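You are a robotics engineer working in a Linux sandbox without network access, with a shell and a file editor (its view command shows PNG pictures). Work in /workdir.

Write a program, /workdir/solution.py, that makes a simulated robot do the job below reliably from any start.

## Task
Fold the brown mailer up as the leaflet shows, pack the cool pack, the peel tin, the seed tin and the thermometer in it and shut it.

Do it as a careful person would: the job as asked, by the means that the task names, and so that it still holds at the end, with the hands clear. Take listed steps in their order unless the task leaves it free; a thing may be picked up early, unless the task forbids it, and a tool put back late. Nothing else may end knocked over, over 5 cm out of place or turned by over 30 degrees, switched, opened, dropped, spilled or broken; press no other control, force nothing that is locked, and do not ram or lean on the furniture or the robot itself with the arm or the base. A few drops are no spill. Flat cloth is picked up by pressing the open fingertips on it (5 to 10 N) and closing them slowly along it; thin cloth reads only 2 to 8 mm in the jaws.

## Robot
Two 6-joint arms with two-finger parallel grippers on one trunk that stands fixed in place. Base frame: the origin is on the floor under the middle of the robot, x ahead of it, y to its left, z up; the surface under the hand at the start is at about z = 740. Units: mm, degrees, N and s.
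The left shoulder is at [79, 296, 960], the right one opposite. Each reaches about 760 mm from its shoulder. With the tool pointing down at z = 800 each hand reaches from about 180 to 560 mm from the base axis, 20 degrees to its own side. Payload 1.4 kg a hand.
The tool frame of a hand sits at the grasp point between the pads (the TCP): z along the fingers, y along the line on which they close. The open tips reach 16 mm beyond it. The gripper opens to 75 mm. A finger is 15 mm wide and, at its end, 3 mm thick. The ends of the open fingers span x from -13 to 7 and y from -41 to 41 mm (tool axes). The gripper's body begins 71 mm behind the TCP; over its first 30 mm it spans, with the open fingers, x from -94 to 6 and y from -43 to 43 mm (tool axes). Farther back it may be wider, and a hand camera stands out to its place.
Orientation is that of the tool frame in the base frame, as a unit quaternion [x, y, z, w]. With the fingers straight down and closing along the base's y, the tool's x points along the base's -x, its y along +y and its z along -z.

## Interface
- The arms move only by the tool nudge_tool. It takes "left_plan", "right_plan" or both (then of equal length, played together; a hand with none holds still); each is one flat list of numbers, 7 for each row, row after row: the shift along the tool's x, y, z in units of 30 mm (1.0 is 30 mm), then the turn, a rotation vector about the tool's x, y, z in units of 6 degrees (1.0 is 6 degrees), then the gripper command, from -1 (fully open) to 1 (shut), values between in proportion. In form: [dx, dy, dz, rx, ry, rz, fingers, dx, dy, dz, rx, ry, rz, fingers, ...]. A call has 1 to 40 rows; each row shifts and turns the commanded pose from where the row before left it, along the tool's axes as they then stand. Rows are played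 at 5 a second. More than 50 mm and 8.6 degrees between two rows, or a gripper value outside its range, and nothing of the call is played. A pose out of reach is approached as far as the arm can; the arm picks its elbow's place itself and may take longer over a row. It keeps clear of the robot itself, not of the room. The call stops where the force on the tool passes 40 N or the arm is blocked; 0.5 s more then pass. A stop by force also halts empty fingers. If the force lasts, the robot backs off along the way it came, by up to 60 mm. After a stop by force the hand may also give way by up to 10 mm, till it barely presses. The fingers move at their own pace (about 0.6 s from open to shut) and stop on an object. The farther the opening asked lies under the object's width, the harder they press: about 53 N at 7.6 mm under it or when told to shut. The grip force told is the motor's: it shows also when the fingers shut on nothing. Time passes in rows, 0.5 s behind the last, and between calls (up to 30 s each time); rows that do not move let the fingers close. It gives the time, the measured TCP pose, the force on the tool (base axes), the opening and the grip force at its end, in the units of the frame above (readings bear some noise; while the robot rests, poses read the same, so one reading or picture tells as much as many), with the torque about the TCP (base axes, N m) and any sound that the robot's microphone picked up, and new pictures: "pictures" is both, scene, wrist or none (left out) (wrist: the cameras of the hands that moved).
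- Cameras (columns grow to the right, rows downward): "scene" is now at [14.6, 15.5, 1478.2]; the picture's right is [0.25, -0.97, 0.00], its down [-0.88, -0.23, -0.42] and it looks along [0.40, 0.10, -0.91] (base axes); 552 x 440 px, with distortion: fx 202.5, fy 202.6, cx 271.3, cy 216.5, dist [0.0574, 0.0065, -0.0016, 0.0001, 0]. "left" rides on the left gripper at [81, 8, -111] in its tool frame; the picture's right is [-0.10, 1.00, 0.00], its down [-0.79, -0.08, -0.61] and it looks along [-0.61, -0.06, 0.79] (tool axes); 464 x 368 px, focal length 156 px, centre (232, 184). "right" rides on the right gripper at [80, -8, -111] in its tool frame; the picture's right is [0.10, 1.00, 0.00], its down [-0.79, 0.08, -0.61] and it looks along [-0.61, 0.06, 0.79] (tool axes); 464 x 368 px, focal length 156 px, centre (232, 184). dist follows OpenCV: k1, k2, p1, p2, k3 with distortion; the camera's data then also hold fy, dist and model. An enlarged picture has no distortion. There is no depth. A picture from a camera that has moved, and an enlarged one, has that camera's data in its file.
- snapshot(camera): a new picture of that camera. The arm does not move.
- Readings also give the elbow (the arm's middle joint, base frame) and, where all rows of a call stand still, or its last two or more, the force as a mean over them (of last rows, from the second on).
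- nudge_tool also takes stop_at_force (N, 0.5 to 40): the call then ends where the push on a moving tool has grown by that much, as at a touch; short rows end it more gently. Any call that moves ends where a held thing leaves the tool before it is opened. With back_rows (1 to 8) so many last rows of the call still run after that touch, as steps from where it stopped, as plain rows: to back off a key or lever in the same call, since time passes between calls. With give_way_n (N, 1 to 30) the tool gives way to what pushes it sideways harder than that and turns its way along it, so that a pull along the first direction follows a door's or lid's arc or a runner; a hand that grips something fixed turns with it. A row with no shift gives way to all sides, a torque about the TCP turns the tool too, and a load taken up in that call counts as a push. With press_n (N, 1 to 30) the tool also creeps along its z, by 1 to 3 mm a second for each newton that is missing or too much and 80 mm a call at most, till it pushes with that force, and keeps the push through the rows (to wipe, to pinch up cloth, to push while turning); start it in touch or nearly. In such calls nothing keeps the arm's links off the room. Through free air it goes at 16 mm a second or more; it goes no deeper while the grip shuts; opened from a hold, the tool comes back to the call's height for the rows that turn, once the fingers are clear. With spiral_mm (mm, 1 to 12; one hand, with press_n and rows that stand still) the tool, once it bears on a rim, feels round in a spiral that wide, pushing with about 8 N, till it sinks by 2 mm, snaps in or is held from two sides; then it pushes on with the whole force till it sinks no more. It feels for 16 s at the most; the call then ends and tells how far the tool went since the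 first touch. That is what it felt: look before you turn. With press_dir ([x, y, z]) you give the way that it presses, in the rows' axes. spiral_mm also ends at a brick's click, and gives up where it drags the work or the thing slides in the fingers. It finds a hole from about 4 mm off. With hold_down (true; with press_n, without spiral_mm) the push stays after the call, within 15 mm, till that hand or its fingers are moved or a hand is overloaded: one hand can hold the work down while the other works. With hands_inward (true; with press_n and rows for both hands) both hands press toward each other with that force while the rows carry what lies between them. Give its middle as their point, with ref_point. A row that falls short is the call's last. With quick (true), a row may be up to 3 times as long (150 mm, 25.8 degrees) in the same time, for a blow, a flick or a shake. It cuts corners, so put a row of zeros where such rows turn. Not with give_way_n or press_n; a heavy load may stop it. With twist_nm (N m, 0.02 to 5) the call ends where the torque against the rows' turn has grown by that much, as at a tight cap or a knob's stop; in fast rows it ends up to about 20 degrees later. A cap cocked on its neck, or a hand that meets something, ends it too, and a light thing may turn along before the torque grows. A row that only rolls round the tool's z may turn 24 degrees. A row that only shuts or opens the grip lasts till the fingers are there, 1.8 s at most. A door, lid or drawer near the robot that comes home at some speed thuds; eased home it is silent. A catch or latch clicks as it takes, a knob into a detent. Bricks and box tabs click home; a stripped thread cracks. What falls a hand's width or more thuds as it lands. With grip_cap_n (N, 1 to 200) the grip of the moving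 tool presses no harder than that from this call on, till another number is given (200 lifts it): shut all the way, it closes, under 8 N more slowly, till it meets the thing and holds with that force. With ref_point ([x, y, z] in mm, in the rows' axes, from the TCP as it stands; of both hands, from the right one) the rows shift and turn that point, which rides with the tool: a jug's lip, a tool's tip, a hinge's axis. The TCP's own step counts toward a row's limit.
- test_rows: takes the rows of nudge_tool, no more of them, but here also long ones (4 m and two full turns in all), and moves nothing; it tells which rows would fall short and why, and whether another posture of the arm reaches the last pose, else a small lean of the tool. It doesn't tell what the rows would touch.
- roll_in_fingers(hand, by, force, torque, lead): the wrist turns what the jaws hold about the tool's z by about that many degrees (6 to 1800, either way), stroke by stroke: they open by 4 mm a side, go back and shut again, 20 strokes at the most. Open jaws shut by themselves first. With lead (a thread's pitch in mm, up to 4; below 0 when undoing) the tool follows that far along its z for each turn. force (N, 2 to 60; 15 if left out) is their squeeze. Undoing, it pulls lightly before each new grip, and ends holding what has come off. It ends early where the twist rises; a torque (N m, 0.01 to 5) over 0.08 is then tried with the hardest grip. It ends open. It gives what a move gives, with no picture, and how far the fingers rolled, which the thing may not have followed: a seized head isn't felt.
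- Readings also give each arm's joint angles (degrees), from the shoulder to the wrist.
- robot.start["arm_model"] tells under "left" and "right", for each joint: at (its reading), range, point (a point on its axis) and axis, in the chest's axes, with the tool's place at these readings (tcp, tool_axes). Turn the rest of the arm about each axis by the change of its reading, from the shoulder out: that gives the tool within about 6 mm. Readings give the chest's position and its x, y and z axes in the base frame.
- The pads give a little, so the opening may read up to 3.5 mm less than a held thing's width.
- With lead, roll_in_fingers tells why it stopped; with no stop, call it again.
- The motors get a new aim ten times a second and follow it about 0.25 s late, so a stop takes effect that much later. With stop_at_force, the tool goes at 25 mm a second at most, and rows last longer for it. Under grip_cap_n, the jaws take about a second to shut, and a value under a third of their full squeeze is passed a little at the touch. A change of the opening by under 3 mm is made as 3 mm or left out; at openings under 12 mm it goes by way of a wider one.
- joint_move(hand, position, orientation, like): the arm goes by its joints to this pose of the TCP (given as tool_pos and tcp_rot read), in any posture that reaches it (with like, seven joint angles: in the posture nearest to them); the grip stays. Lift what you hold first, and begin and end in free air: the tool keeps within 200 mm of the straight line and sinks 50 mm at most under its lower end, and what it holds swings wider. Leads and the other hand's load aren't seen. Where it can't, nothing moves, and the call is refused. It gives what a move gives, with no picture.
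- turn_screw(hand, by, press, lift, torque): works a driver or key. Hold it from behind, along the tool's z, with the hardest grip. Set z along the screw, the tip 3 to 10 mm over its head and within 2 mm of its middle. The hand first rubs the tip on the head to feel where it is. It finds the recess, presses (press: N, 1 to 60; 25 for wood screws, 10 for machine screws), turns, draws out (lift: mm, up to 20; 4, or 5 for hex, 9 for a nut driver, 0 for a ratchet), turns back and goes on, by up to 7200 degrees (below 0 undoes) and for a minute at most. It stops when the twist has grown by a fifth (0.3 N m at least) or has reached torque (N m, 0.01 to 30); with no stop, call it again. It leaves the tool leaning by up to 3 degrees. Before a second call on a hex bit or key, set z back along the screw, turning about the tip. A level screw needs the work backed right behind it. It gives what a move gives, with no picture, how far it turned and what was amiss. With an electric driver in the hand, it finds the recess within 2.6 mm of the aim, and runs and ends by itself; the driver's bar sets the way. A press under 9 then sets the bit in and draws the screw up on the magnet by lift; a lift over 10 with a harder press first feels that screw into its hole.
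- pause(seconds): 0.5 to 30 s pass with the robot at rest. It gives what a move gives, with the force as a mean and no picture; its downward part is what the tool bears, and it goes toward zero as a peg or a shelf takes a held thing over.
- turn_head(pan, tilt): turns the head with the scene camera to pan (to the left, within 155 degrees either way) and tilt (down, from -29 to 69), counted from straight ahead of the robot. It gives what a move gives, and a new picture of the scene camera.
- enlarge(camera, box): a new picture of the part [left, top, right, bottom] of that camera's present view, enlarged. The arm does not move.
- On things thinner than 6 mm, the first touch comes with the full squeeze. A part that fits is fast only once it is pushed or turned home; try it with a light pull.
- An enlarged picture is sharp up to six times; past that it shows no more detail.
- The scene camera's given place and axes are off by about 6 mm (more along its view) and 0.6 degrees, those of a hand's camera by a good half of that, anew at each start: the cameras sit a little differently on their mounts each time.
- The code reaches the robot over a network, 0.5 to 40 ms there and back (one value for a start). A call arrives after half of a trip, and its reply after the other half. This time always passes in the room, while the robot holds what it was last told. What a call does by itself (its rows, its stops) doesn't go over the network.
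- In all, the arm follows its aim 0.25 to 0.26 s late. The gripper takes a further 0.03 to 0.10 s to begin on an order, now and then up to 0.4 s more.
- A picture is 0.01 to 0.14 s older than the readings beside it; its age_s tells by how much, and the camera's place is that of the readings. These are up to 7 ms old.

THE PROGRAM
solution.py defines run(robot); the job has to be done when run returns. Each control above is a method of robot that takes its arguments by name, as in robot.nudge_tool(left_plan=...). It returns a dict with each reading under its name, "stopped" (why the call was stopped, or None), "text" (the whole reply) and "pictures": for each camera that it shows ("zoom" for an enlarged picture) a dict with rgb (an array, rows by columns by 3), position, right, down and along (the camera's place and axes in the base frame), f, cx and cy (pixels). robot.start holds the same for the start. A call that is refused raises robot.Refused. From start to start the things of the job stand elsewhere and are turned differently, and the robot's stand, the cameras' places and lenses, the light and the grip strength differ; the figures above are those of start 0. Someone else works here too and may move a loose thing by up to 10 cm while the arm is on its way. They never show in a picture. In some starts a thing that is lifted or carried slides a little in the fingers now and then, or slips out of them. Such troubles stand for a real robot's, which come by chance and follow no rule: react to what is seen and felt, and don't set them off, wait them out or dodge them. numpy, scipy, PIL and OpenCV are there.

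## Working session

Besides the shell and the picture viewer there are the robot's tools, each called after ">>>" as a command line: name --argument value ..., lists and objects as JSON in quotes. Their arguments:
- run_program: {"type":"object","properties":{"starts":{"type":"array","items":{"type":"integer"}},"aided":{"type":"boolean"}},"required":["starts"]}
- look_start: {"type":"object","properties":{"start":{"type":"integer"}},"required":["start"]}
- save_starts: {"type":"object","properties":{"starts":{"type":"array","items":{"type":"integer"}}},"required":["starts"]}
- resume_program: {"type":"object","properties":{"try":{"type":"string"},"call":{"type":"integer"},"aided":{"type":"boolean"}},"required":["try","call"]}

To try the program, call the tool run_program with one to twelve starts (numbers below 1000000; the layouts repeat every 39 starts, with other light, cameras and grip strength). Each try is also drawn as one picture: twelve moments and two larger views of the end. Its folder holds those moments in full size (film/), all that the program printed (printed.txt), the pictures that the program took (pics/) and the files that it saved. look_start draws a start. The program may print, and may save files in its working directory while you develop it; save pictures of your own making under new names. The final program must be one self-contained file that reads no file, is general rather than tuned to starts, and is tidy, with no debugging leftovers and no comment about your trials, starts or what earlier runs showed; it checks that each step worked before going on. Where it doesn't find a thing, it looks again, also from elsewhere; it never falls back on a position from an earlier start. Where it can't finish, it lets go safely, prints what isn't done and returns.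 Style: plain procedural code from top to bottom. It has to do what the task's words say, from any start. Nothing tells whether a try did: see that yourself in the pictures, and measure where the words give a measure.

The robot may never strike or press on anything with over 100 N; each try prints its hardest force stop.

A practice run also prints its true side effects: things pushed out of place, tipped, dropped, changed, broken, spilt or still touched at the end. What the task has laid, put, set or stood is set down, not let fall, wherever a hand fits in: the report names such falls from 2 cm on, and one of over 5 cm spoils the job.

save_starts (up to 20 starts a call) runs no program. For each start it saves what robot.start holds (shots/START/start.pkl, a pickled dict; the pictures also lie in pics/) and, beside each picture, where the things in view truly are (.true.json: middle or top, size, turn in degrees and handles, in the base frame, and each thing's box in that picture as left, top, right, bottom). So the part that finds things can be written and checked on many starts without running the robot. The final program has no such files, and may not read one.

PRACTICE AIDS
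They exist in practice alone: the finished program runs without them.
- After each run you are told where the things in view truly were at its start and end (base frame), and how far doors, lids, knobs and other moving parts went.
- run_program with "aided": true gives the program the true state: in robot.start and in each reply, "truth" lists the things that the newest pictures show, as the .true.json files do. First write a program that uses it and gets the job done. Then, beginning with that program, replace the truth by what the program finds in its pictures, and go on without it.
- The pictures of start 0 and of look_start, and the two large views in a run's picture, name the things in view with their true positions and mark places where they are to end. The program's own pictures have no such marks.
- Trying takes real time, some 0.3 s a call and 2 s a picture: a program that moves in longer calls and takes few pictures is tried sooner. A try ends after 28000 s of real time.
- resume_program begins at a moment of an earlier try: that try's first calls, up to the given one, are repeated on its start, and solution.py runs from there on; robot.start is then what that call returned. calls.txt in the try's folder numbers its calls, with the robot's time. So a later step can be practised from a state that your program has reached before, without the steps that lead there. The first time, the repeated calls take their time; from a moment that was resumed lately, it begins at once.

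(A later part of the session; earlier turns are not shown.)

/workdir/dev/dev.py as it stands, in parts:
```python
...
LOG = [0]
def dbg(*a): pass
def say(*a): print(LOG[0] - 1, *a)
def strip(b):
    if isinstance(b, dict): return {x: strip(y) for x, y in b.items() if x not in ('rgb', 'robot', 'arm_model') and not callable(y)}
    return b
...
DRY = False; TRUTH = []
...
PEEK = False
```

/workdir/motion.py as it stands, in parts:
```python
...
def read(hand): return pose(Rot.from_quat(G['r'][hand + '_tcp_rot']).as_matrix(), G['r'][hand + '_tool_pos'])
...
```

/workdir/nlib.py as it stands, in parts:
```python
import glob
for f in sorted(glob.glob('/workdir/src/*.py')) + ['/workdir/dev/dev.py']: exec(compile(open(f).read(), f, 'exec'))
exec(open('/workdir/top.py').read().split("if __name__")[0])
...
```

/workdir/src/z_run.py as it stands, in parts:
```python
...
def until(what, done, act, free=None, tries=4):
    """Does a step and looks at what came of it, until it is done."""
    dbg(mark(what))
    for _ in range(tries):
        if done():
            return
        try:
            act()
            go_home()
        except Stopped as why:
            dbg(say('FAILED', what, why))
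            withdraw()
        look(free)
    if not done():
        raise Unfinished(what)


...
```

>>> run_program --starts '[0,14,22,5]' --aided true

```text
start 0: the program ran to its end; ended at 442 s after 230 calls; force stops 0; side effects: none; picture: runs/079_start0/film.png
truly, at the start (base frame, mm): brown mailer middle [357.0, 28.0, 741.0], turned 11.0 degrees; cool pack middle [332.0, 492.0, 749.0], turned -48.0 degrees; brown mailer inside top [356.0, 32.0, 743.0], turned 11.0 degrees; peel tin middle [208.0, 375.0, 749.0], turned 32.0 degrees; seed tin middle [401.0, -174.0, 749.0], turned 23.0 degrees; thermometer middle [270.0, -282.0, 748.0], turned 95.0 degrees; brown mailer lid middle [323.0, 194.0, 741.0], turned to -0.0 degrees (shut 90.0, open 0.0); brown mailer front wall middle [373.0, -56.0, 741.0], turned to 0.0 degrees (shut 90.0, open 0.0); brown mailer tuck flap middle [307.0, 273.0, 741.0], turned to -0.0 degrees (shut 90.0, open 0.0); brown mailer left front ear middle [261.0, -77.0, 741.0], turned to -0.0 degrees (shut 90.0, open 0.0); brown mailer right lid wing middle [424.0, 215.0, 741.0], turned to 0.0 degrees (shut 90.0, open 0.0); brown mailer left lid wing middle [222.0, 174.0, 741.0], turned to 0.0 degrees (shut 90.0, open 0.0); brown mailer back wall middle [340.0, 112.0, 741.0], turned to -0.0 degrees (shut 90.0, open 0.0); brown mailer left outer wall middle [236.0, 4.0, 741.0], turned to -0.0 degrees (shut 90.0, open 0.0); brown mailer left wall top middle [205.0, -3.0, 741.0], turned to -0.0 degrees (shut 90.0, open 0.0); brown mailer right front ear middle [486.0, -32.0, 741.0], turned to -0.0 degrees (shut 90.0, open 0.0)
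truly, at the end (base frame, mm): brown mailer middle [350.0, -39.0, 741.0], turned -5.0 degrees; cool pack middle [332.0, 492.0, 749.0], turned -48.0 degrees; brown mailer inside top [350.0, -35.0, 743.0], turned -5.0 degrees; peel tin middle [208.0, 375.0, 749.0], turned 32.0 degrees; seed tin middle [534.0, -442.0, 749.0], turned 38.0 degrees; thermometer middle [427.0, -395.0, 748.0], turned -179.0 degrees; brown mailer tuck flap middle [369.0, 196.0, 778.0], turned to 58.0 degrees (shut 90.0, open 0.0); brown mailer left lid wing middle [260.0, 139.0, 752.0], turned to 0.2 degrees (shut 90.0, open 0.0); brown mailer front wall middle [343.0, -123.0, 750.0], turned to 17.2 degrees (shut 90.0, open 0.0); brown mailer lid middle [363.0, 129.0, 752.0], turned to -1.9 degrees (shut 90.0, open 0.0); brown mailer left front ear middle [229.0, -113.0, 750.0], turned to 0.1 degrees (shut 90.0, open 0.0); brown mailer right front ear middle [457.0, -131.0, 750.0], turned to 0.3 degrees (shut 90.0, open 0.0); brown mailer right lid wing middle [466.0, 122.0, 752.0], turned to 0.2 degrees (shut 90.0, open 0.0); brown mailer left back ear middle [242.0, 54.0, 744.0], turned to 0.1 degrees (shut 90.0, open 0.0); brown mailer back wall middle [357.0, 46.0, 745.0], turned to 6.1 degrees (shut 90.0, open 0.0); brown mailer left outer wall middle [228.0, -29.0, 742.0], turned to 0.1 degrees (shut 90.0, open 0.0)
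truly, parts that move: brown mailer lid turns from 90 (shut) to 0 (open) degrees: -0 at the start, -3.8 to 0.8 on the way, -1.9 at the end; brown mailer front wall turns from 90 (shut) to 0 (open) degrees: 0 at the start, 0 to 44.2 on the way, 17.2 at the end; brown mailer tuck flap turns from 90 (shut) to 0 (open) degrees: -0 at the start, -0 to 107.6 on the way, 58 at the end; brown mailer left front ear turns from 90 (shut) to 0 (open) degrees: -0 at the start, -0 to 0.1 on the way, 0.1 at the end; brown mailer right lid wing turns from 90 (shut) to 0 (open) degrees: 0 at the start, 0 to 0.2 on the way, 0.2 at the end; brown mailer left lid wing turns from 90 (shut) to 0 (open) degrees: 0 at the start, 0 to 0.3 on the way, 0.2 at the end; brown mailer back wall turns from 90 (shut) to 0 (open) degrees: -0 at the start, -0.4 to 12.4 on the way, 6.1 at the end; brown mailer left outer wall turns from 90 (shut) to 0 (open) degrees: -0 at the start, -0 to 0.3 on the way, 0.1 at the end
2.    12.7] miss [-0.1 -0.8  0.2] F [-1.3 -0.4  0.7] w 31.4 ff 31.2
48 in hand [-2.1  0.5] 1.51 31.4
49 down r [ -15.4 -430.4   10.3] miss [-2.8  1.4 -0.7] F [-0.6  0.   4.9] w 31.4 ff 30.8
53 look [354.  22.  11.] err [-3.4 -6.1 -0.4] tilt 0 
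54 thermometer score 0.00
57 thermometer [ 419. -400.   -0.    0.] true [427.0, -395.0, 748.0] -179.0 0
57 MARK moving the seed tin aside t=85
58 seed tin [ 397. -180.    0.    0.] true [401.0, -174.0, 749.0] 23.0 0
58 grip seed tin ('right', 345, 0, 30, 74)
60 near [-0.6 -3.5  0. ] 1.35
62 holds r [   4.1 -212.    13.1] miss [ 0.  -1.8  0.6] F [-0.7  0.5  0.6] w 44.2 ff 26.1
65 in hand [-3.6  0.5] 1.09 44.2
66 down r [  83.6 -496.7   11.7] miss [-1.5 -0.6  0.7] F [-0.  -0.2  3. ] w 44.2 ff 25.9
70 look [354.  22.  11.] err [-3.1 -5.8 -0.3] tilt 0 
71 seed tin score 0.75
74 seed tin [ 526. -448.    0.    0.] true [534.0, -442.0, 749.0] 38.0 0
74 MARK sliding the blank into place t=111
74 slide [342.4 -67.5  -8. ] {'left': array([ 45. , 250. ,   2.8]), 'right': array([-50. , -90. ,   2.8])}
80 look [343. -56.  -4.] err [-2.9 -6.5 -0.2] tilt 0 
80 MARK finding out where the hands are t=124
107 look [343. -56.  -4.] err [-2.9 -6.5 -0.2] tilt 0 
108 calibrated 8 8 cost 123 eye [ -2.2 -10.5   7.6] [-0.4  0.4  0.3] [ 0.9 -0.  -0.2 -1.7  0.7 -0.1] [ 0.3  0.9 -0.6  1.2  3.8 -2.3]
110 look [343. -57.  -4.] err [-2.7 -7.1 -0.5] tilt 0 
110 MARK lifting the front wall t=167
114 pinch -3.7 r [-38.2 -91.2  -0.3] miss [-3.2 -5.7  0.4] F [-0.7 -4.4 21.1] w 54.5 ff 14.5
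117 tilted 40 50.2
123 look [342. -63.  -4.] err [-3.1 -6.1 -1.2] tilt 0 front:17/17
123 MARK lifting the tuck flap t=193
126 pinch -3.7 l [ -4.5 254.4  -0.6] miss [-4.5  4.2 -2. ] F [-1.7  2.5 15.8] w 49.5 ff 7.7
130 tilted 40 45.2
136 look [345. -58.  -3.] err [-2.1 -6.4 -0.4] tilt 0 tuck:12/17
140 pinch -5.2 l [ -4.5 256.2  -1. ] miss [-4.5  6.1 -0.5] F [ 2.7  0.2 20.6] w 47.9 ff 12.0
144 tilted 40 43.2
150 look [346. -52.  -3.] err [-3.  -6.4 -1.1] tilt 0 tuck:34/35
150 MARK folding the back wall up t=245
170 look [347. -52.  -3.] err [-1.1 -6.4 -1.1] tilt 0 back:0/6 lid:7/-2 tuck:44/47 beL:-13/0
190 look [345. -50.  -4.] err [-4.1 -6.4 -0.1] tilt 0 back:18/6 lid:-18/-2 tuck:45/48 beL:-13/0
196 TILTED left 2
210 look [345. -48.  -5.] err [-3.9 -6.9 -1.1] tilt 0 back:0/6 lid:15/-2 tuck:45/58 beL:-13/0
216 TILTED left 2
216 TILTED left 2
230 look [347. -46.  -5.] err [-3.2 -7.1 -0.1] tilt 0 back:0/6 lid:12/-2 tuck:45/58 beL:-13/0
Not done: folding the back wall up

start 14: the program ran to its end; ended at 1001 s after 469 calls; force stops 0; side effects: none; picture: runs/079_start14/film.png
truly, at the start (base frame, mm): brown mailer middle [485.0, -81.0, 741.0], turned 143.0 degrees; cool pack middle [591.0, 151.0, 749.0], turned 30.0 degrees; brown mailer inside top [482.0, -84.0, 743.0], turned 143.0 degrees; peel tin middle [426.0, 287.0, 749.0], turned 79.0 degrees; seed tin middle [353.0, -461.0, 749.0], turned -169.0 degrees; thermometer middle [672.0, -282.0, 748.0], turned 36.0 degrees; brown mailer tuck flap middle [334.0, -280.0, 741.0], turned to -0.0 degrees (shut 90.0, open 0.0); brown mailer lid middle [382.0, -216.0, 741.0], turned to -0.0 degrees (shut 90.0, open 0.0); brown mailer right lid wing middle [300.0, -154.0, 741.0], turned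 to 0.0 degrees (shut 90.0, open 0.0); brown mailer back wall middle [433.0, -149.0, 741.0], turned to -0.0 degrees (shut 90.0, open 0.0); brown mailer right back ear middle [342.0, -78.0, 741.0], turned to 0.0 degrees (shut 90.0, open 0.0); brown mailer left lid wing middle [464.0, -279.0, 741.0], turned to 0.0 degrees (shut 90.0, open 0.0); brown mailer left back ear middle [525.0, -217.0, 741.0], turned to 0.0 degrees (shut 90.0, open 0.0); brown mailer right outer wall middle [387.0, -7.0, 741.0], turned to -0.0 degrees (shut 90.0, open 0.0); brown mailer right wall top middle [361.0, 13.0, 741.0], turned to 0.0 degrees (shut 90.0, open 0.0); brown mailer right inner wall middle [336.0, 32.0, 741.0], turned to 0.0 degrees (shut 90.0, open 0.0)
truly, at the end (base frame, mm): brown mailer middle [403.0, -2.0, 741.0], turned -88.0 degrees; brown mailer left wall top middle [400.0, 88.0, 799.0], turned to 92.4 degrees (shut 90.0, open 0.0); brown mailer left front ear middle [369.0, 87.0, 770.0], turned to 89.5 degrees (shut 90.0, open 0.0); brown mailer right wall top middle [406.0, -92.0, 800.0], turned to 83.1 degrees (shut 90.0, open 0.0); brown mailer left outer wall middle [400.0, 92.0, 771.0], turned to 89.5 degrees (shut 90.0, open 0.0); brown mailer right front ear middle [374.0, -93.0, 770.0], turned to 89.5 degrees (shut 90.0, open 0.0); brown mailer left inner wall middle [401.0, 85.0, 771.0], turned to 86.9 degrees (shut 90.0, open 0.0); brown mailer left lid wing middle [401.0, 78.0, 776.0], turned to 95.5 degrees (shut 90.0, open 0.0); brown mailer right outer wall middle [406.0, -95.0, 771.0], turned to 89.6 degrees (shut 90.0, open 0.0); brown mailer right inner wall middle [406.0, -88.0, 772.0], turned to 96.1 degrees (shut 90.0, open 0.0); brown mailer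 right lid wing middle [406.0, -82.0, 776.0], turned to 95.7 degrees (shut 90.0, open 0.0); brown mailer front wall middle [346.0, -4.0, 770.0], turned to 89.1 degrees (shut 90.0, open 0.0); brown mailer tuck flap middle [349.0, -3.0, 769.0], turned to 88.4 degrees (shut 90.0, open 0.0); brown mailer lid middle [403.0, -2.0, 797.0], turned to 91.1 degrees (shut 90.0, open 0.0); brown mailer back wall middle [459.0, 0.0, 771.0], turned to 91.3 degrees (shut 90.0, open 0.0)
truly, parts that move: brown mailer tuck flap turns from 90 (shut) to 0 (open) degrees: -0 at the start, -0 to 127.1 on the way, 88.4 at the end; brown mailer lid turns from 90 (shut) to 0 (open) degrees: -0 at the start, -50.3 to 91.1 on the way, 91.1 at the end; brown mailer right lid wing turns from 90 (shut) to 0 (open) degrees: 0 at the start, 0 to 162.1 on the way, 95.7 at the end; brown mailer back wall turns from 90 (shut) to 0 (open) degrees: -0 at the start, -0.4 to 149.3 on the way, 91.3 at the end; brown mailer right back ear turns from 90 (shut) to 0 (open) degrees: 0 at the start, -32.6 to 140.4 on the way, 89.5 at the end; brown mailer left lid wing turns from 90 (shut) to 0 (open) degrees: 0 at the start, -5.1 to 161.2 on the way, 95.5 at the end; brown mailer left back ear turns from 90 (shut) to 0 (open) degrees: 0 at the start, -32.6 to 142.6 on the way, 89.5 at the end; brown mailer right outer wall turns from 90 (shut) to 0 (open) degrees: -0 at the start, -0.3 to 90.6 on the way, 89.6 at the end
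meter [ 496. -403.   -1.    0.] true [490.0, -412.0, 748.0] -1.0 0
383 grip thermometer ('right', np.float64(-1.2), 0, 25, 60)
385 near [-2.4 -4.5  0. ] 1.72
387 holds r [383.7 136.5  10.6] miss [-2.  -0.3 -1.9] F [0.1 0.  3.2] w 31.3 ff 27.6
390 in hand [ 0.9 -0.5] 1.73 31.3
391 down r [-39.    5.4  33.3] miss [-1.4 -1.6  1.5] F [ 5.9 -4.2  6. ] w 31.3 ff 27.6
395 look [402.   6. -88.] err [1.5 6.7 0.6] tilt 0 front:91 back:88 lid:-24 tuck:19 feR:81/90 beR:83 oR:88/90 tR:81/83 iR:96/96 feL:85/90 beL:83/90 oL:89/90 tL:82/93 iL:96/87
396 thermometer [409.  31.  -7.  21.] true [406.0, 26.0, 769.0] -6.0 0
396 MARK folding the right wing t=798
399 top l [-18.  104.1 171.8] miss [ 0.  -1.7 -2.6] F [ 0.3 -5.4 -0.6] w 2.0 ff 56.9
403 look [400.   6. -89.] err [1.7 6.4 0. ] tilt 0 lid:14/11 feR:81/90 tL:82/92
413 look [400.   8. -89.] err [1.7 6.7 0.2] tilt 0 lid:6 tuck:16 feR:81/90 wR:95/96 tL:82/92 iL:96/87
413 MARK folding the left wing t=840
416 top r [ 16.9  43.8 183.7] miss [-1.1  1.6  0.3] F [-1.5  3.2  3. ] w 2.1 ff 57.1
420 look [398.   7. -88.] err [2.  6.4 0.9] tilt 0 lid:11/6 tuck:16/24 tL:82/92 iL:96/87
430 look [398.   6. -88.] err [ 1.6  6.5 -0.2] tilt 0 lid:6 tuck:14 feR:81/90 tL:82/92 iL:96/87 wL:96/96
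430 MARK folding the tuck flap t=884
433 top r [ 16.4  43.7 182.6] miss [-1.6  0.8 -1. ] F [-1.   3.9  2.5] w 2.0 ff 56.6
440 look [396.   5. -88.] err [1.5 6.4 0.5] tilt 0 lid:4 tuck:50 feR:81/90 tL:82/92 iL:96/87
440 MARK shutting the lid t=910
442 side [396.   5. -88.] err [1.5 6.4 0.5] tilt 0 lid:5/2 tuck:50/50 tL:82/92 iL:96/87
446 pinch r [ -0.4  -6.2 142. ] miss [ -0.4 -10.5   1.5] F [-1.1  4.2  4.6] w 32.2 ff 1.3
446 FAILED shutting the lid the tuck flap has not folded
450 look [397.   3. -88.] err [1.5 6.7 0.5] tilt 0 lid:6 tuck:57 feR:81/90 tL:82/92 iL:96/87
452 side [397.   3. -88.] err [1.5 6.7 0.5] tilt 0 lid:7/4 tuck:58/57 tL:82/92 iL:96/87
456 pinch r [ -0.5   4.5 140.7] miss [-0.5  0.2  0.2] F [-2.7  6.4  2.6] w 30.8 ff 2.6
457 70 r [ -0.9 -41.5  62.2] miss [-0.9 -2.  -1.7] F [ 0.7 -1.2  4.6] w 30.9 ff 3.0
459 72 l [-51.5 -14.7  82.2] miss [-1.5 -5.  -1.8] F [-0.7  0.8  3.7] w 0.0 ff 43.5
460 free l [-51.7 -14.7  81.6] miss [-1.7 -5.  -2.4] F [0.3 0.1 3.6] w 0.0 ff 43.9
463 90 l [-53.2 -17.7  54.9] miss [-3.2 -3.7 -7. ] F [ 1.1 -0.1  5.1] w 0.0 ff 44.0
466 look [404.   5. -87.] err [1.2 6.7 0.5] tilt 0 lid:63 tuck:98 feR:81/90 tL:82/92 iL:96/87
468 side [404.   5. -87.] err [1.2 6.7 0.5] tilt 0 lid:92/91 tuck:74/88 tL:82/92 iL:96/87

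start 22: the program ran to its end; ended at 1130 s after 524 calls; force stops 0; side effects: none; picture: runs/079_start22/film.png
truly, at the start (base frame, mm): brown mailer middle [491.0, 126.0, 741.0], turned -117.0 degrees; cool pack middle [465.0, 388.0, 749.0], turned -63.0 degrees; brown mailer inside top [494.0, 124.0, 743.0], turned -117.0 degrees; peel tin middle [591.0, 403.0, 749.0], turned -72.0 degrees; seed tin middle [416.0, -138.0, 749.0], turned 22.0 degrees; thermometer middle [488.0, -252.0, 748.0], turned -174.0 degrees; brown mailer right inner wall middle [407.0, -41.0, 741.0], turned to 0.0 degrees (shut 90.0, open 0.0); brown mailer right wall top middle [422.0, -13.0, 741.0], turned to 0.0 degrees (shut 90.0, open 0.0); brown mailer right outer wall middle [436.0, 16.0, 741.0], turned to -0.0 degrees (shut 90.0, open 0.0); brown mailer right front ear middle [364.0, 61.0, 741.0], turned to -0.0 degrees (shut 90.0, open 0.0); brown mailer right back ear middle [515.0, -14.0, 741.0], turned to 0.0 degrees (shut 90.0, open 0.0); brown mailer front wall middle [414.0, 164.0, 741.0], turned to 0.0 degrees (shut 90.0, open 0.0); brown mailer right lid wing middle [597.0, -43.0, 741.0], turned to 0.0 degrees (shut 90.0, open 0.0); brown mailer back wall middle [567.0, 88.0, 741.0], turned to -0.0 degrees (shut 90.0, open 0.0); brown mailer lid middle [642.0, 50.0, 741.0], turned to -0.0 degrees (shut 90.0, open 0.0); brown mailer left front ear middle [467.0, 266.0, 741.0], turned to -0.0 degrees (shut 90.0, open 0.0)
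truly, at the end (base frame, mm): brown mailer middle [585.0, 6.0, 741.0], turned -83.0 degrees; cool pack middle [586.0, 43.0, 752.0], turned 10.0 degrees; peel tin middle [588.0, -20.0, 752.0], turned -46.0 degrees; seed tin middle [588.0, -16.0, 770.0], turned 60.0 degrees; thermometer middle [576.0, 47.0, 769.0], turned -173.0 degrees; brown mailer left wall top middle [573.0, 95.0, 799.0], turned to 92.2 degrees (shut 90.0, open 0.0); brown mailer left lid wing middle [573.0, 85.0, 815.0], turned to 94.8 degrees (shut 90.0, open 0.0); brown mailer left outer wall middle [573.0, 98.0, 771.0], turned to 89.5 degrees (shut 90.0, open 0.0); brown mailer left inner wall middle [574.0, 91.0, 771.0], turned to 87.1 degrees (shut 90.0, open 0.0); brown mailer tuck flap middle [527.0, -2.0, 857.0], turned to 50.1 degrees (shut 90.0, open 0.0); brown mailer right wall top middle [596.0, -84.0, 799.0], turned to 91.8 degrees (shut 90.0, open 0.0); brown mailer right lid wing middle [593.0, -73.0, 815.0], turned to 97.7 degrees (shut 90.0, open 0.0); brown mailer right outer wall middle [597.0, -87.0, 771.0], turned to 89.5 degrees (shut 90.0, open 0.0); brown mailer right inner wall middle [596.0, -80.0, 771.0], turned to 87.5 degrees (shut 90.0, open 0.0); brown mailer front wall middle [529.0, -1.0, 770.0], turned to 90.6 degrees (shut 90.0, open 0.0); brown mailer lid middle [596.0, 7.0, 831.0], turned to 53.9 degrees (shut 90.0, open 0.0)
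truly, parts that move: brown mailer right inner wall turns from 90 (shut) to 0 (open) degrees: 0 at the start, 0 to 111.3 on the way, 87.5 at the end; brown mailer right wall top turns from 90 (shut) to 0 (open) degrees: 0 at the start, -0.3 to 94 on the way, 91.8 at the end; brown mailer right outer wall turns from 90 (shut) to 0 (open) degrees: -0 at the start, -0.8 to 90.9 on the way, 89.5 at the end; brown mailer right front ear turns from 90 (shut) to 0 (open) degrees: -0 at the start, -32.8 to 141.6 on the way, 89.5 at the end; brown mailer right back ear turns from 90 (shut) to 0 (open) degrees: 0 at the start, -39 to 146.7 on the way, 89.5 at the end; brown mailer front wall turns from 90 (shut) to 0 (open) degrees: 0 at the start, -0.1 to 148.1 on the way, 90.6 at the end; brown mailer right lid wing turns from 90 (shut) to 0 (open) degrees: 0 at the start, -1.3 to 164.8 on the way, 97.7 at the end; brown mailer back wall turns from 90 (shut) to 0 (open) degrees: -0 at the start, -0.1 to 150.9 on the way, 90.5 at the end
 tuck:21 feR:81/90 tR:83/92 iR:95/87 wR:102/98 tL:82/92
445 MARK folding the left wing t=915
448 top r [ 17.7  46.8 182.6] miss [-0.3 -0.7 -1. ] F [ 4.8 -6.4 -0.3] w 2.0 ff 56.7
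452 look [431.   1. -93.] err [-4.5 -0.1  0.1] tilt 0 lid:10/8 tR:83/92 tL:82/92
462 look [432.   0. -93.] err [-4.1 -0.8  0.9] tilt 0 lid:4 tuck:21 feR:81/90 tR:83/92 iR:95/87 tL:82/92 wL:94/95
462 MARK folding the tuck flap t=958
465 top r [ 18.7  47.2 183.3] miss [ 0.7  1.1 -0.1] F [ 4.9 -6.4  0.5] w 2.0 ff 56.9
472 look [436.   1. -94.] err [-4.3  0.5  0.4] tilt 0 tuck:50 feR:81/90 tR:83/92 tL:82/92
472 MARK shutting the lid t=984
474 side [436.   1. -94.] err [-4.3  0.5  0.4] tilt 0 lid:2/2 tuck:50/50 tL:82/92
475 TILTED right 2
478 pinch r [ -0.   -0.3 141.1] miss [-0.  -4.6  0.6] F [-2.3  5.   3.6] w 32.5 ff 2.7
479 STOPPED stopped in row 1 (right hand): the held thing left the tool; the commanded pose 
480 70 r [  0.2 -39.1  60.8] miss [ 0.2  0.4 -3.1] F [ 1.7 -2.2  4.3] w 32.0 ff 0.1
482 72 l [-52.5 -14.9  79.1] miss [-2.5 -5.2 -4.9] F [-2.1 -6.3  2.6] w 0.0 ff 44.6
483 free l [-52.6 -14.7  78.3] miss [-2.6 -4.9 -5.7] F [-2.2 -5.9  2.5] w 0.0 ff 43.7
487 90 l [-52.4 -18.   58.8] miss [-2.4 -4.  -3.2] F [-5.4 -0.7 15.8] w 0.0 ff 43.6
491 look [469.   1. -94.] err [-4.7 -0.1  0.4] tilt 0 lid:90 tuck:84 feR:81/90 tR:83/92 tL:82/92
491 TILTED left 8
493 side [469.   1. -94.] err [-4.7 -0.1  0.4] tilt 0 lid:56/54 tuck:34/38 tL:82/92
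497 pinch r [  2.  -26.7  86. ] miss [ 2.  10.3  4.3] F [ 3.  -3.3  3.1] w 32.2 ff 0.0
497 FAILED shutting the lid the tuck flap has not folded
501 look [503.   0. -90.] err [-3.7 -0.8 -0.3] tilt 0 lid:55 tuck:40 feR:81/90 tR:83/92 tL:82/92
501 TILTED left 12
503 side [503.   0. -90.] err [-3.7 -0.8 -0.3] tilt 0 lid:55/54 tuck:43/48 tL:82/92
507 pinch r [  2.6 -25.4  86.8] miss [ 2.6 11.2  3.4] F [ 1.6 -3.5  1.4] w 33.0 ff 0.2
507 FAILED shutting the lid the tuck flap has not folded
511 look [543.   2. -86.] err [-4.5 -0.5 -0.1] tilt 0 lid:55 tuck:49/50 feR:81/90 tR:83/92 tL:82/92
511 TILTED left 16
513 side [543.   2. -86.] err [-4.5 -0.5 -0.1] tilt 0 lid:55/54 tuck:49/50 tL:82/92
517 pinch r [  3.2 -23.9  89.1] miss [ 3.2 12.4  4.5] F [ 0.5 -2.1  2.9] w 32.8 ff 0.0
517 FAILED shutting the lid the tuck flap has not folded
521 look [581.   6. -82.] err [-4.5 -0.5  0.7] tilt 0 lid:54 tuck:50/50 feR:81/90 tR:83/92 tL:82/92
521 TILTED left 22
523 side [581.   6. -82.] err [-4.5 -0.5  0.7] tilt 0 lid:54/54 tuck:52/50 tL:82/92
Not done: shutting the lid

start 5: the program ran to its end; ended at 1088 s after 532 calls; force stops 1, the hardest at 40 N; side effects: none; picture: runs/079_start5/film.png
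truly, at the start (base frame, mm): brown mailer middle [394.0, -56.0, 741.0], turned 81.0 degrees; cool pack middle [452.0, 309.0, 749.0], turned -163.0 degrees; brown mailer inside top [390.0, -56.0, 743.0], turned 81.0 degrees; peel tin middle [300.0, 157.0, 749.0], turned -113.0 degrees; seed tin middle [288.0, -334.0, 749.0], turned -133.0 degrees; thermometer middle [402.0, -337.0, 748.0], turned -171.0 degrees; brown mailer right back ear middle [328.0, 70.0, 741.0], turned to 0.0 degrees (shut 90.0, open 0.0); brown mailer right lid wing middle [241.0, 72.0, 741.0], turned to 0.0 degrees (shut 90.0, open 0.0); brown mailer right outer wall middle [413.0, 65.0, 741.0], turned to -0.0 degrees (shut 90.0, open 0.0); brown mailer right wall top middle [418.0, 97.0, 741.0], turned to 0.0 degrees (shut 90.0, open 0.0); brown mailer right inner wall middle [423.0, 128.0, 741.0], turned to 0.0 degrees (shut 90.0, open 0.0); brown mailer back wall middle [309.0, -43.0, 741.0], turned to -0.0 degrees (shut 90.0, open 0.0); brown mailer lid middle [226.0, -30.0, 741.0], turned to -0.0 degrees (shut 90.0, open 0.0); brown mailer left back ear middle [293.0, -157.0, 741.0], turned to 0.0 degrees (shut 90.0, open 0.0); brown mailer right front ear middle [495.0, 44.0, 741.0], turned to -0.0 degrees (shut 90.0, open 0.0); brown mailer left outer wall middle [375.0, -177.0, 741.0], turned to -0.0 degrees (shut 90.0, open 0.0)
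truly, at the end (base frame, mm): brown mailer middle [411.0, 3.0, 741.0], turned -92.0 degrees; brown mailer left front ear middle [382.0, 94.0, 769.0], turned to 89.5 degrees (shut 90.0, open 0.0); brown mailer left wall top middle [414.0, 93.0, 800.0], turned to 88.8 degrees (shut 90.0, open 0.0); brown mailer right wall top middle [408.0, -87.0, 800.0], turned to 82.5 degrees (shut 90.0, open 0.0); brown mailer right front ear middle [376.0, -86.0, 769.0], turned to 89.5 degrees (shut 90.0, open 0.0); brown mailer left outer wall middle [414.0, 97.0, 771.0], turned to 89.5 degrees (shut 90.0, open 0.0); brown mailer right outer wall middle [408.0, -90.0, 771.0], turned to 89.6 degrees (shut 90.0, open 0.0); brown mailer left inner wall middle [414.0, 90.0, 771.0], turned to 90.5 degrees (shut 90.0, open 0.0); brown mailer right inner wall middle [408.0, -83.0, 772.0], turned to 96.7 degrees (shut 90.0, open 0.0); brown mailer left lid wing middle [414.0, 83.0, 776.0], turned to 95.2 degrees (shut 90.0, open 0.0); brown mailer right lid wing middle [409.0, -76.0, 776.0], turned to 96.9 degrees (shut 90.0, open 0.0); brown mailer front wall middle [354.0, 5.0, 770.0], turned to 89.4 degrees (shut 90.0, open 0.0); brown mailer tuck flap middle [357.0, 5.0, 769.0], turned to 88.1 degrees (shut 90.0, open 0.0); brown mailer lid middle [411.0, 3.0, 797.0], turned to 91.5 degrees (shut 90.0, open 0.0); brown mailer back wall middle [467.0, 1.0, 771.0], turned to 90.9 degrees (shut 90.0, open 0.0)
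truly, parts that move: brown mailer right back ear turns from 90 (shut) to 0 (open) degrees: 0 at the start, -25.3 to 142.7 on the way, 89.5 at the end; brown mailer right lid wing turns from 90 (shut) to 0 (open) degrees: 0 at the start, -6.3 to 163.6 on the way, 96.9 at the end; brown mailer right outer wall turns from 90 (shut) to 0 (open) degrees: -0 at the start, -0.2 to 90.7 on the way, 89.6 at the end; brown mailer right wall top turns from 90 (shut) to 0 (open) degrees: 0 at the start, -0.8 to 83.3 on the way, 82.5 at the end; brown mailer right inner wall turns from 90 (shut) to 0 (open) degrees: 0 at the start, -0.1 to 111.5 on the way, 96.7 at the end; brown mailer back wall turns from 90 (shut) to 0 (open) degrees: -0 at the start, -0.1 to 146.9 on the way, 90.9 at the end; brown mailer lid turns from 90 (shut) to 0 (open) degrees: -0 at the start, -46.4 to 91.5 on the way, 91.5 at the end; brown mailer left back ear turns from 90 (shut) to 0 (open) degrees: 0 at the start, -25.3 to 147.2 on the way, 89.5 at the end
ss [0.3 0.  1. ] F [ 1.1 -2.6  4.9] w 43.9 ff 29.4
451 look [395.  -1. -91.] err [ 0.3 -2.4  0.1] tilt 0 front:91 back:89 lid:-25 tuck:19 feR:83/90 beR:82 oR:89/90 tR:85/83 iR:92/96 feL:84/90 beL:85 oL:89/90 tL:77/89 iL:101/90
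452 seed tin [395. -34.   0.  21.] true [395.0, -31.0, 770.0] -59.0 0
452 MARK packing the thermometer t=894
453 thermometer score 0.29
456 thermometer [ 419. -403.   -2.    0.] true [419.0, -402.0, 748.0] 179.0 0
456 grip thermometer ('right', np.float64(-2.0), 0, 25, 60)
458 near [-2.5 -2.1  0.4] 1.61
460 holds r [399.9  25.8  11.5] miss [-3.5 -1.8 -1. ] F [-0.2 -0.   1.3] w 31.3 ff 27.6
463 in hand [1.1 0.1] 1.54 31.3
464 down r [-31.4  10.5  33.7] miss [-0.2  1.6  1.9] F [ 2.8 -1.6  3.9] w 31.3 ff 28.1
468 look [395.  -1. -91.] err [-0.4 -2.4 -0.1] tilt 0 front:91 back:89 lid:-25 tuck:19 feR:83/90 beR:82 oR:89/90 tR:85/83 iR:92/96 feL:84/90 beL:85 oL:89/90 tL:77/89 iL:101/90
469 thermometer [410.  32.  -0.  21.] true [408.0, 33.0, 769.0] 179.0 0
469 MARK folding the right wing t=920
472 top l [-16.8 106.1 171.7] miss [ 1.2 -0.9 -2.2] F [-1.6 -2.5 -0.3] w 2.1 ff 60.1
476 look [394.  -1. -92.] err [ 0.5 -3.4 -0.8] tilt 0 lid:11/10 tL:77/89
486 look [394.   1. -91.] err [-0.3 -2.7  0.2] tilt 0 tuck:24 wR:95/97 tL:77/89 iL:101/90
486 MARK folding the left wing t=961
489 top r [ 18.1  53.6 183.4] miss [ 0.1  1.2 -0.1] F [ 2.5 -1.4  0.4] w 2.1 ff 59.7
493 look [394.   1. -91.] err [ 1.  -3.4 -0.5] tilt 0 lid:10/9 tL:77/89 iL:101/90
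503 look [398.   1. -92.] err [ 0.5 -2.4 -0.1] tilt 0 tuck:33 tL:77/89 iL:101/90 wL:94/95
503 MARK folding the tuck flap t=1006
506 top r [ 17.7  53.2 182.2] miss [-0.3 -1.3 -0.4] F [-0.6  1.3  2.1] w 2.1 ff 60.4
513 look [399.  -1. -93.] err [-1.  -2.7 -0.8] tilt 0 tuck:51 tL:77/89 iL:101/90
513 MARK shutting the lid t=1031
515 side [399.  -1. -93.] err [-1.  -2.7 -0.8] tilt 0 lid:2/1 tuck:52/50 tL:77/89 iL:101/90
519 pinch r [ -1.   -0.4 142. ] miss [-1.  -4.6  1.5] F [-1.2  5.2  5.7] w 30.8 ff 4.0
520 70 r [  0.2 -43.   61.7] miss [ 0.2 -3.5 -2.2] F [-0.4 -0.   3. ] w 30.4 ff 0.0
522 72 l [-54.2 -15.7  79.1] miss [-4.2 -6.  -4.8] F [-0.6  1.4  2.4] w 0.0 ff 46.6
523 free l [-54.3 -15.7  78.9] miss [-4.3 -5.9 -5. ] F [0.7 1.6 3.5] w 0.0 ff 46.1
526 90 l [-54.4 -18.5  53.7] miss [-4.4 -4.4 -8.3] F [-1.3  0.5  7.9] w 0.0 ff 46.0
529 look [411.   0. -92.] err [ 0.  -2.5 -0.2] tilt 0 lid:91 tuck:84 tL:77/89 iL:101/90
531 side [411.   0. -92.] err [ 0.  -2.5 -0.2] tilt 0 lid:92/92 tuck:82/88 tL:77/89 iL:101/90
```

```bash
cd /workdir; cat > tmp/ed.py <<'E'
s = open('dev/dev.py').read()
s = s.replace("def say(*a): print(LOG[0] - 1, *a)", """def say(*a):
    if DRY or PEEK or a[0] in ('FAILED', 'STOPPED', 'AGAIN'): print(LOG[0] - 1, *a)
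    if not DRY: print(LOG[0] - 1, *a, file=open('say.txt', 'a'))""")
open('dev/dev.py', 'w').write(s)
s = open('src/z_run.py').read()
s = s.replace("""    for _ in range(tries):
        if done():
            return
""", """    for _ in range(tries):
        if done():
            return
        dbg(_ and say('AGAIN', what))
""")
open('src/z_run.py', 'w').write(s)
E
python3 tmp/ed.py
for s in 5 ; do echo == $s; grep -v "near\|holds\|in hand\|down \|grip \|score" runs/079_start$s/printed.txt | cut -c1-150 | sed -n '1,200p' | awk '$1<420' | sed 's/ err \[[^]]*\] tilt 0//'; done
```

```text
== 5
6 look [384. -69.  81.] 
6 MARK finding out where the hands are t=6
29 look [384. -68.  82.] 
30 calibrated 8 4 cost 30 eye [-5.2 -2.7  3.2] [ 0.4 -0.3  0.5] [-0.3 -0.6  0.5 -1.4 -0.5 -0.6] [ 0.1 -0.6  0.1 -0.6  0.4 -0.1]
32 look [393. -59.  81.] 
35 cool pack [449. 306.  17.   0.] true [452.0, 309.0, 749.0] -163.0 0
36 peel tin [299. 154.   0.   0.] true [300.0, 157.0, 749.0] -113.0 0
37 seed tin [ 288. -336.    0.    0.] true [288.0, -334.0, 749.0] -133.0 0
38 thermometer [ 401. -337.    9.    0.] true [402.0, -337.0, 748.0] -171.0 0
38 MARK moving the thermometer aside t=57
39 thermometer [ 401. -338.    8.    0.] true [402.0, -337.0, 748.0] -171.0 0
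51 look [392. -58.  81.] 
55 thermometer [ 418. -403.   -1.    0.] true [419.0, -402.0, 748.0] 179.0 0
55 MARK moving the seed tin aside t=84
56 seed tin [ 288. -336.    0.    0.] true [288.0, -334.0, 749.0] -133.0 0
68 look [393. -59.  81.] 
72 seed tin [ 522. -447.    0.    0.] true [522.0, -446.0, 749.0] -72.0 0
72 MARK moving the cool pack aside t=111
73 cool pack [449. 305.  18.   0.] true [452.0, 309.0, 749.0] -163.0 0
85 look [392. -59.  81.] 
89 cool pack [428. 402.  -1.   0.] true [430.0, 406.0, 749.0] 180.0 0
89 MARK moving the peel tin aside t=136
90 peel tin [299. 154.   0.   0.] true [300.0, 157.0, 749.0] -113.0 0
102 look [393. -59.  81.] 
103 peel tin [330. 458.   0.   0.] true [330.0, 463.0, 749.0] -52.0 0
103 MARK sliding the blank into place t=159
103 slide [375.2 -50.2  23.1] {'left': array([118. ,  85. ,   2.8]), 'right': array([-118. ,  -85. ,    2.8])}
109 look [374. -54.  36.] 
109 slide [342.8 -58.8  -8. ] {'left': array([108. , 180. ,   2.8]), 'right': array([-50. , -90. ,   2.8])}
115 look [315. -46.  19.] 
115 slide [347.1 -60.5  -8. ] {'left': array([ 45. , 250. ,   2.8]), 'right': array([-50. , -90. ,   2.8])}
125 look [313. -43.  18.] 
125 slide [347.2 -60.8  -8. ] {'left': array([ 45. , 250. ,   2.8]), 'right': array([-50. , -90. ,   2.8])}
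132 look [321. -44.  13.] 
132 slide [345.9 -60.9  -8. ] {'left': array([ 45. , 250. ,   2.8]), 'right': array([-50. , -90. ,   2.8])}
139 look [328. -48.   6.] 
139 slide [346.5 -60.8  -6.1] {'left': array([ 45. , 250. ,   2.8]), 'right': array([-50. , -90. ,   2.8])}
146 look [338. -53.   0.] 
146 MARK finding out where the hands are t=238
173 look [338. -53.   0.] 
174 calibrated 8 8 cost 73 eye [-2.7 -9.1  2.3] [ 0.1 -0.4  0.7] [-0.4  0.1 -0.1 -1.4 -0.7 -0.8] [-0.2 -0.4 -0.2 -0.4  0.4 -0.1]
176 look [340. -53.   0.] 
176 MARK lifting the front wall t=282
179 pinch -3.7 r [-39.1 -89.4  -0.2] miss [-4.1 -3.9 -1.6] F [-0.8 -3.9 19.4] w 54.5 ff 16.0
183 tilted 40 53.4
189 look [339. -57.  -0.] front:15/16
189 MARK lifting the tuck flap t=308
193 pinch -3.7 l [ -4.2 253.2  -2. ] miss [-4.2  3.   0.1] F [-0.3  2.4 23. ] w 52.9 ff 12.0
197 tilted 40 47.8
199 STOPPED stopped in row 6 (left hand): the held thing left the tool; the commanded pose i
206 look [342. -61.   1.] tuck:24/23
206 MARK folding the back wall up t=338
226 look [340. -70.  -0.] back:87 lid:-29/-23 tuck:19/18
226 MARK folding the front wall up t=385
227 TILTED left 14
235 TILTED left 14
239 look [339. -66.  -0.] front:84/86 back:84 lid:-27/-23
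239 MARK turning the mailer to face the robot t=428
239 TILTED left 12
248 look [392.   5. -90.] front:88 back:78 lid:-27 tuck:19
248 MARK folding the right ears in t=453
264 look [392.   4. -90.] front:79 back:75 lid:-27 feR:83/84 beR:82
264 MARK folding the left ears in t=501
279 look [394.   2. -89.] front:77 back:70 lid:-26 feL:84/86 beL:85/86
279 MARK lifting the right inner wall t=548
284 pinch -3.7 r [192.  -15.9  -1.5] miss [ 6.3 -5.9 -1.1] F [ 1.7 -2.  24.6] w 55.0 ff 8.1
287 tilted 32 50.8
289 STOPPED stopped in row 5 (right hand): the held thing left the tool; the commanded pose 
296 look [394.   4. -89.] iR:17/18
296 MARK folding the right side wall t=584
310 top r [ 76.9 -13.4  51.9] miss [ 1.9  0.6 -2.4] F [-0.2  0.8  6.8] w 24.8 ff 1.5
315 240 r [ 76.1 -12.6  28.8] miss [ 0.9  1.4 -1.6] F [-3.7  5.5  0.2] w 19.3 ff 1.4
316 STOPPED stopped in row 4 (right hand): the held thing left the tool; the commanded pose 
317 shut r [ 85.4 -13.6  30.8] miss [ 0.4  0.4 -2.2] F [ -4.5   5.5 -10.1] w 9.2 ff 7.3
318 seat r [ 86.6 -14.3  21.7] miss [ 1.6 -0.3 -2.3] F [ 1.6 -4.8 12.3] w 9.4 ff 8.8
322 heard click, click
322 press r [ 88.5 -18.4  60.1] miss [ 0.3 -4.4 -1.9] F [ 1.3 -1.4 24.7] w 0.0 ff 46.0
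329 look [394.   4. -90.] front:88 back:88 lid:-24 oR:89/90 tR:85/83 iR:92/96
329 MARK lifting the left inner wall t=648
332 pinch -3.7 l [-192.6  -14.6   -2. ] miss [-6.9 -4.6 -3.4] F [-3.8 -4.2 19.3] w 50.8 ff 10.5
336 tilted 32 48.5
342 look [393.  -2. -91.] iL:17/18
342 MARK folding the left side wall t=681
350 top l [-80.2 -14.2  50. ] miss [-5.1 -0.2 -4.3] F [-0.4 -1.7  5.8] w 25.3 ff 1.3
355 240 l [-75.4 -13.3  30.3] miss [-0.2  0.7  0. ] F [2.4 4.7 0.6] w 20.0 ff 8.1
356 shut l [-85.1 -12.7  32.5] miss [-0.1  1.3 -0.5] F [ 1.4  1.2 -5.1] w 10.3 ff 11.1
357 seat l [-86.  -13.3  22.4] miss [-1.   0.7 -1.6] F [-1.5 -1.5 14.9] w 10.1 ff 9.6
361 press l [-91.4 -16.6  59.5] miss [-3.2 -2.6 -2.5] F [-1.4 -2.2 20. ] w 0.0 ff 44.1
366 look [394.  -2. -91.] front:89 back:89 lid:-25 oL:51/50 tL:41/54 iL:73/58
373 240 l [-77.6 -14.9  29.4] miss [-2.4 -0.9 -0.9] F [3.3 4.5 0.3] w 19.3 ff 0.7
374 STOPPED stopped in row 4 (left hand): the held thing left the tool; the commanded pose i
375 STOPPED stopped in row 5 (right hand): the force on the tool passed its limit at 40 N (t
375 FAILED folding the left side wall stopped in row 5 (right hand): the force on the tool passed its limit at 40 N (the readings are from after the s
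383 look [396.  -2. -91.] front:88 back:89 lid:-25 oL:51/52 tL:54/54 iL:64/62
390 240 l [-78.  -14.9  29.5] miss [-2.8 -0.9 -0.8] F [ 0.4  0.8 -0.2] w 19.3 ff 0.7
391 STOPPED stopped in row 4 (left hand): the held thing left the tool; the commanded pose i
392 shut l [-86.  -15.4  31.4] miss [-1.  -1.4 -1.6] F [ 2.6  5.4 -8.3] w 9.2 ff 6.3
393 heard click, click
393 seat l [-86.5 -15.8  21. ] miss [-1.5 -1.8 -3. ] F [-2.9 -2.6 12.1] w 9.7 ff 8.5
397 press l [-91.1 -18.9  59.3] miss [-2.9 -4.9 -2.7] F [-1.7 -3.7 20.6] w 0.0 ff 41.0
404 look [394.  -1. -91.] front:91 back:89 lid:-25 oL:89/90 tL:77/89 iL:101/90
404 MARK packing the cool pack t=811
408 cool pack [423. 398.  -3.   0.] true [423.0, 401.0, 749.0] 178.0 0
```

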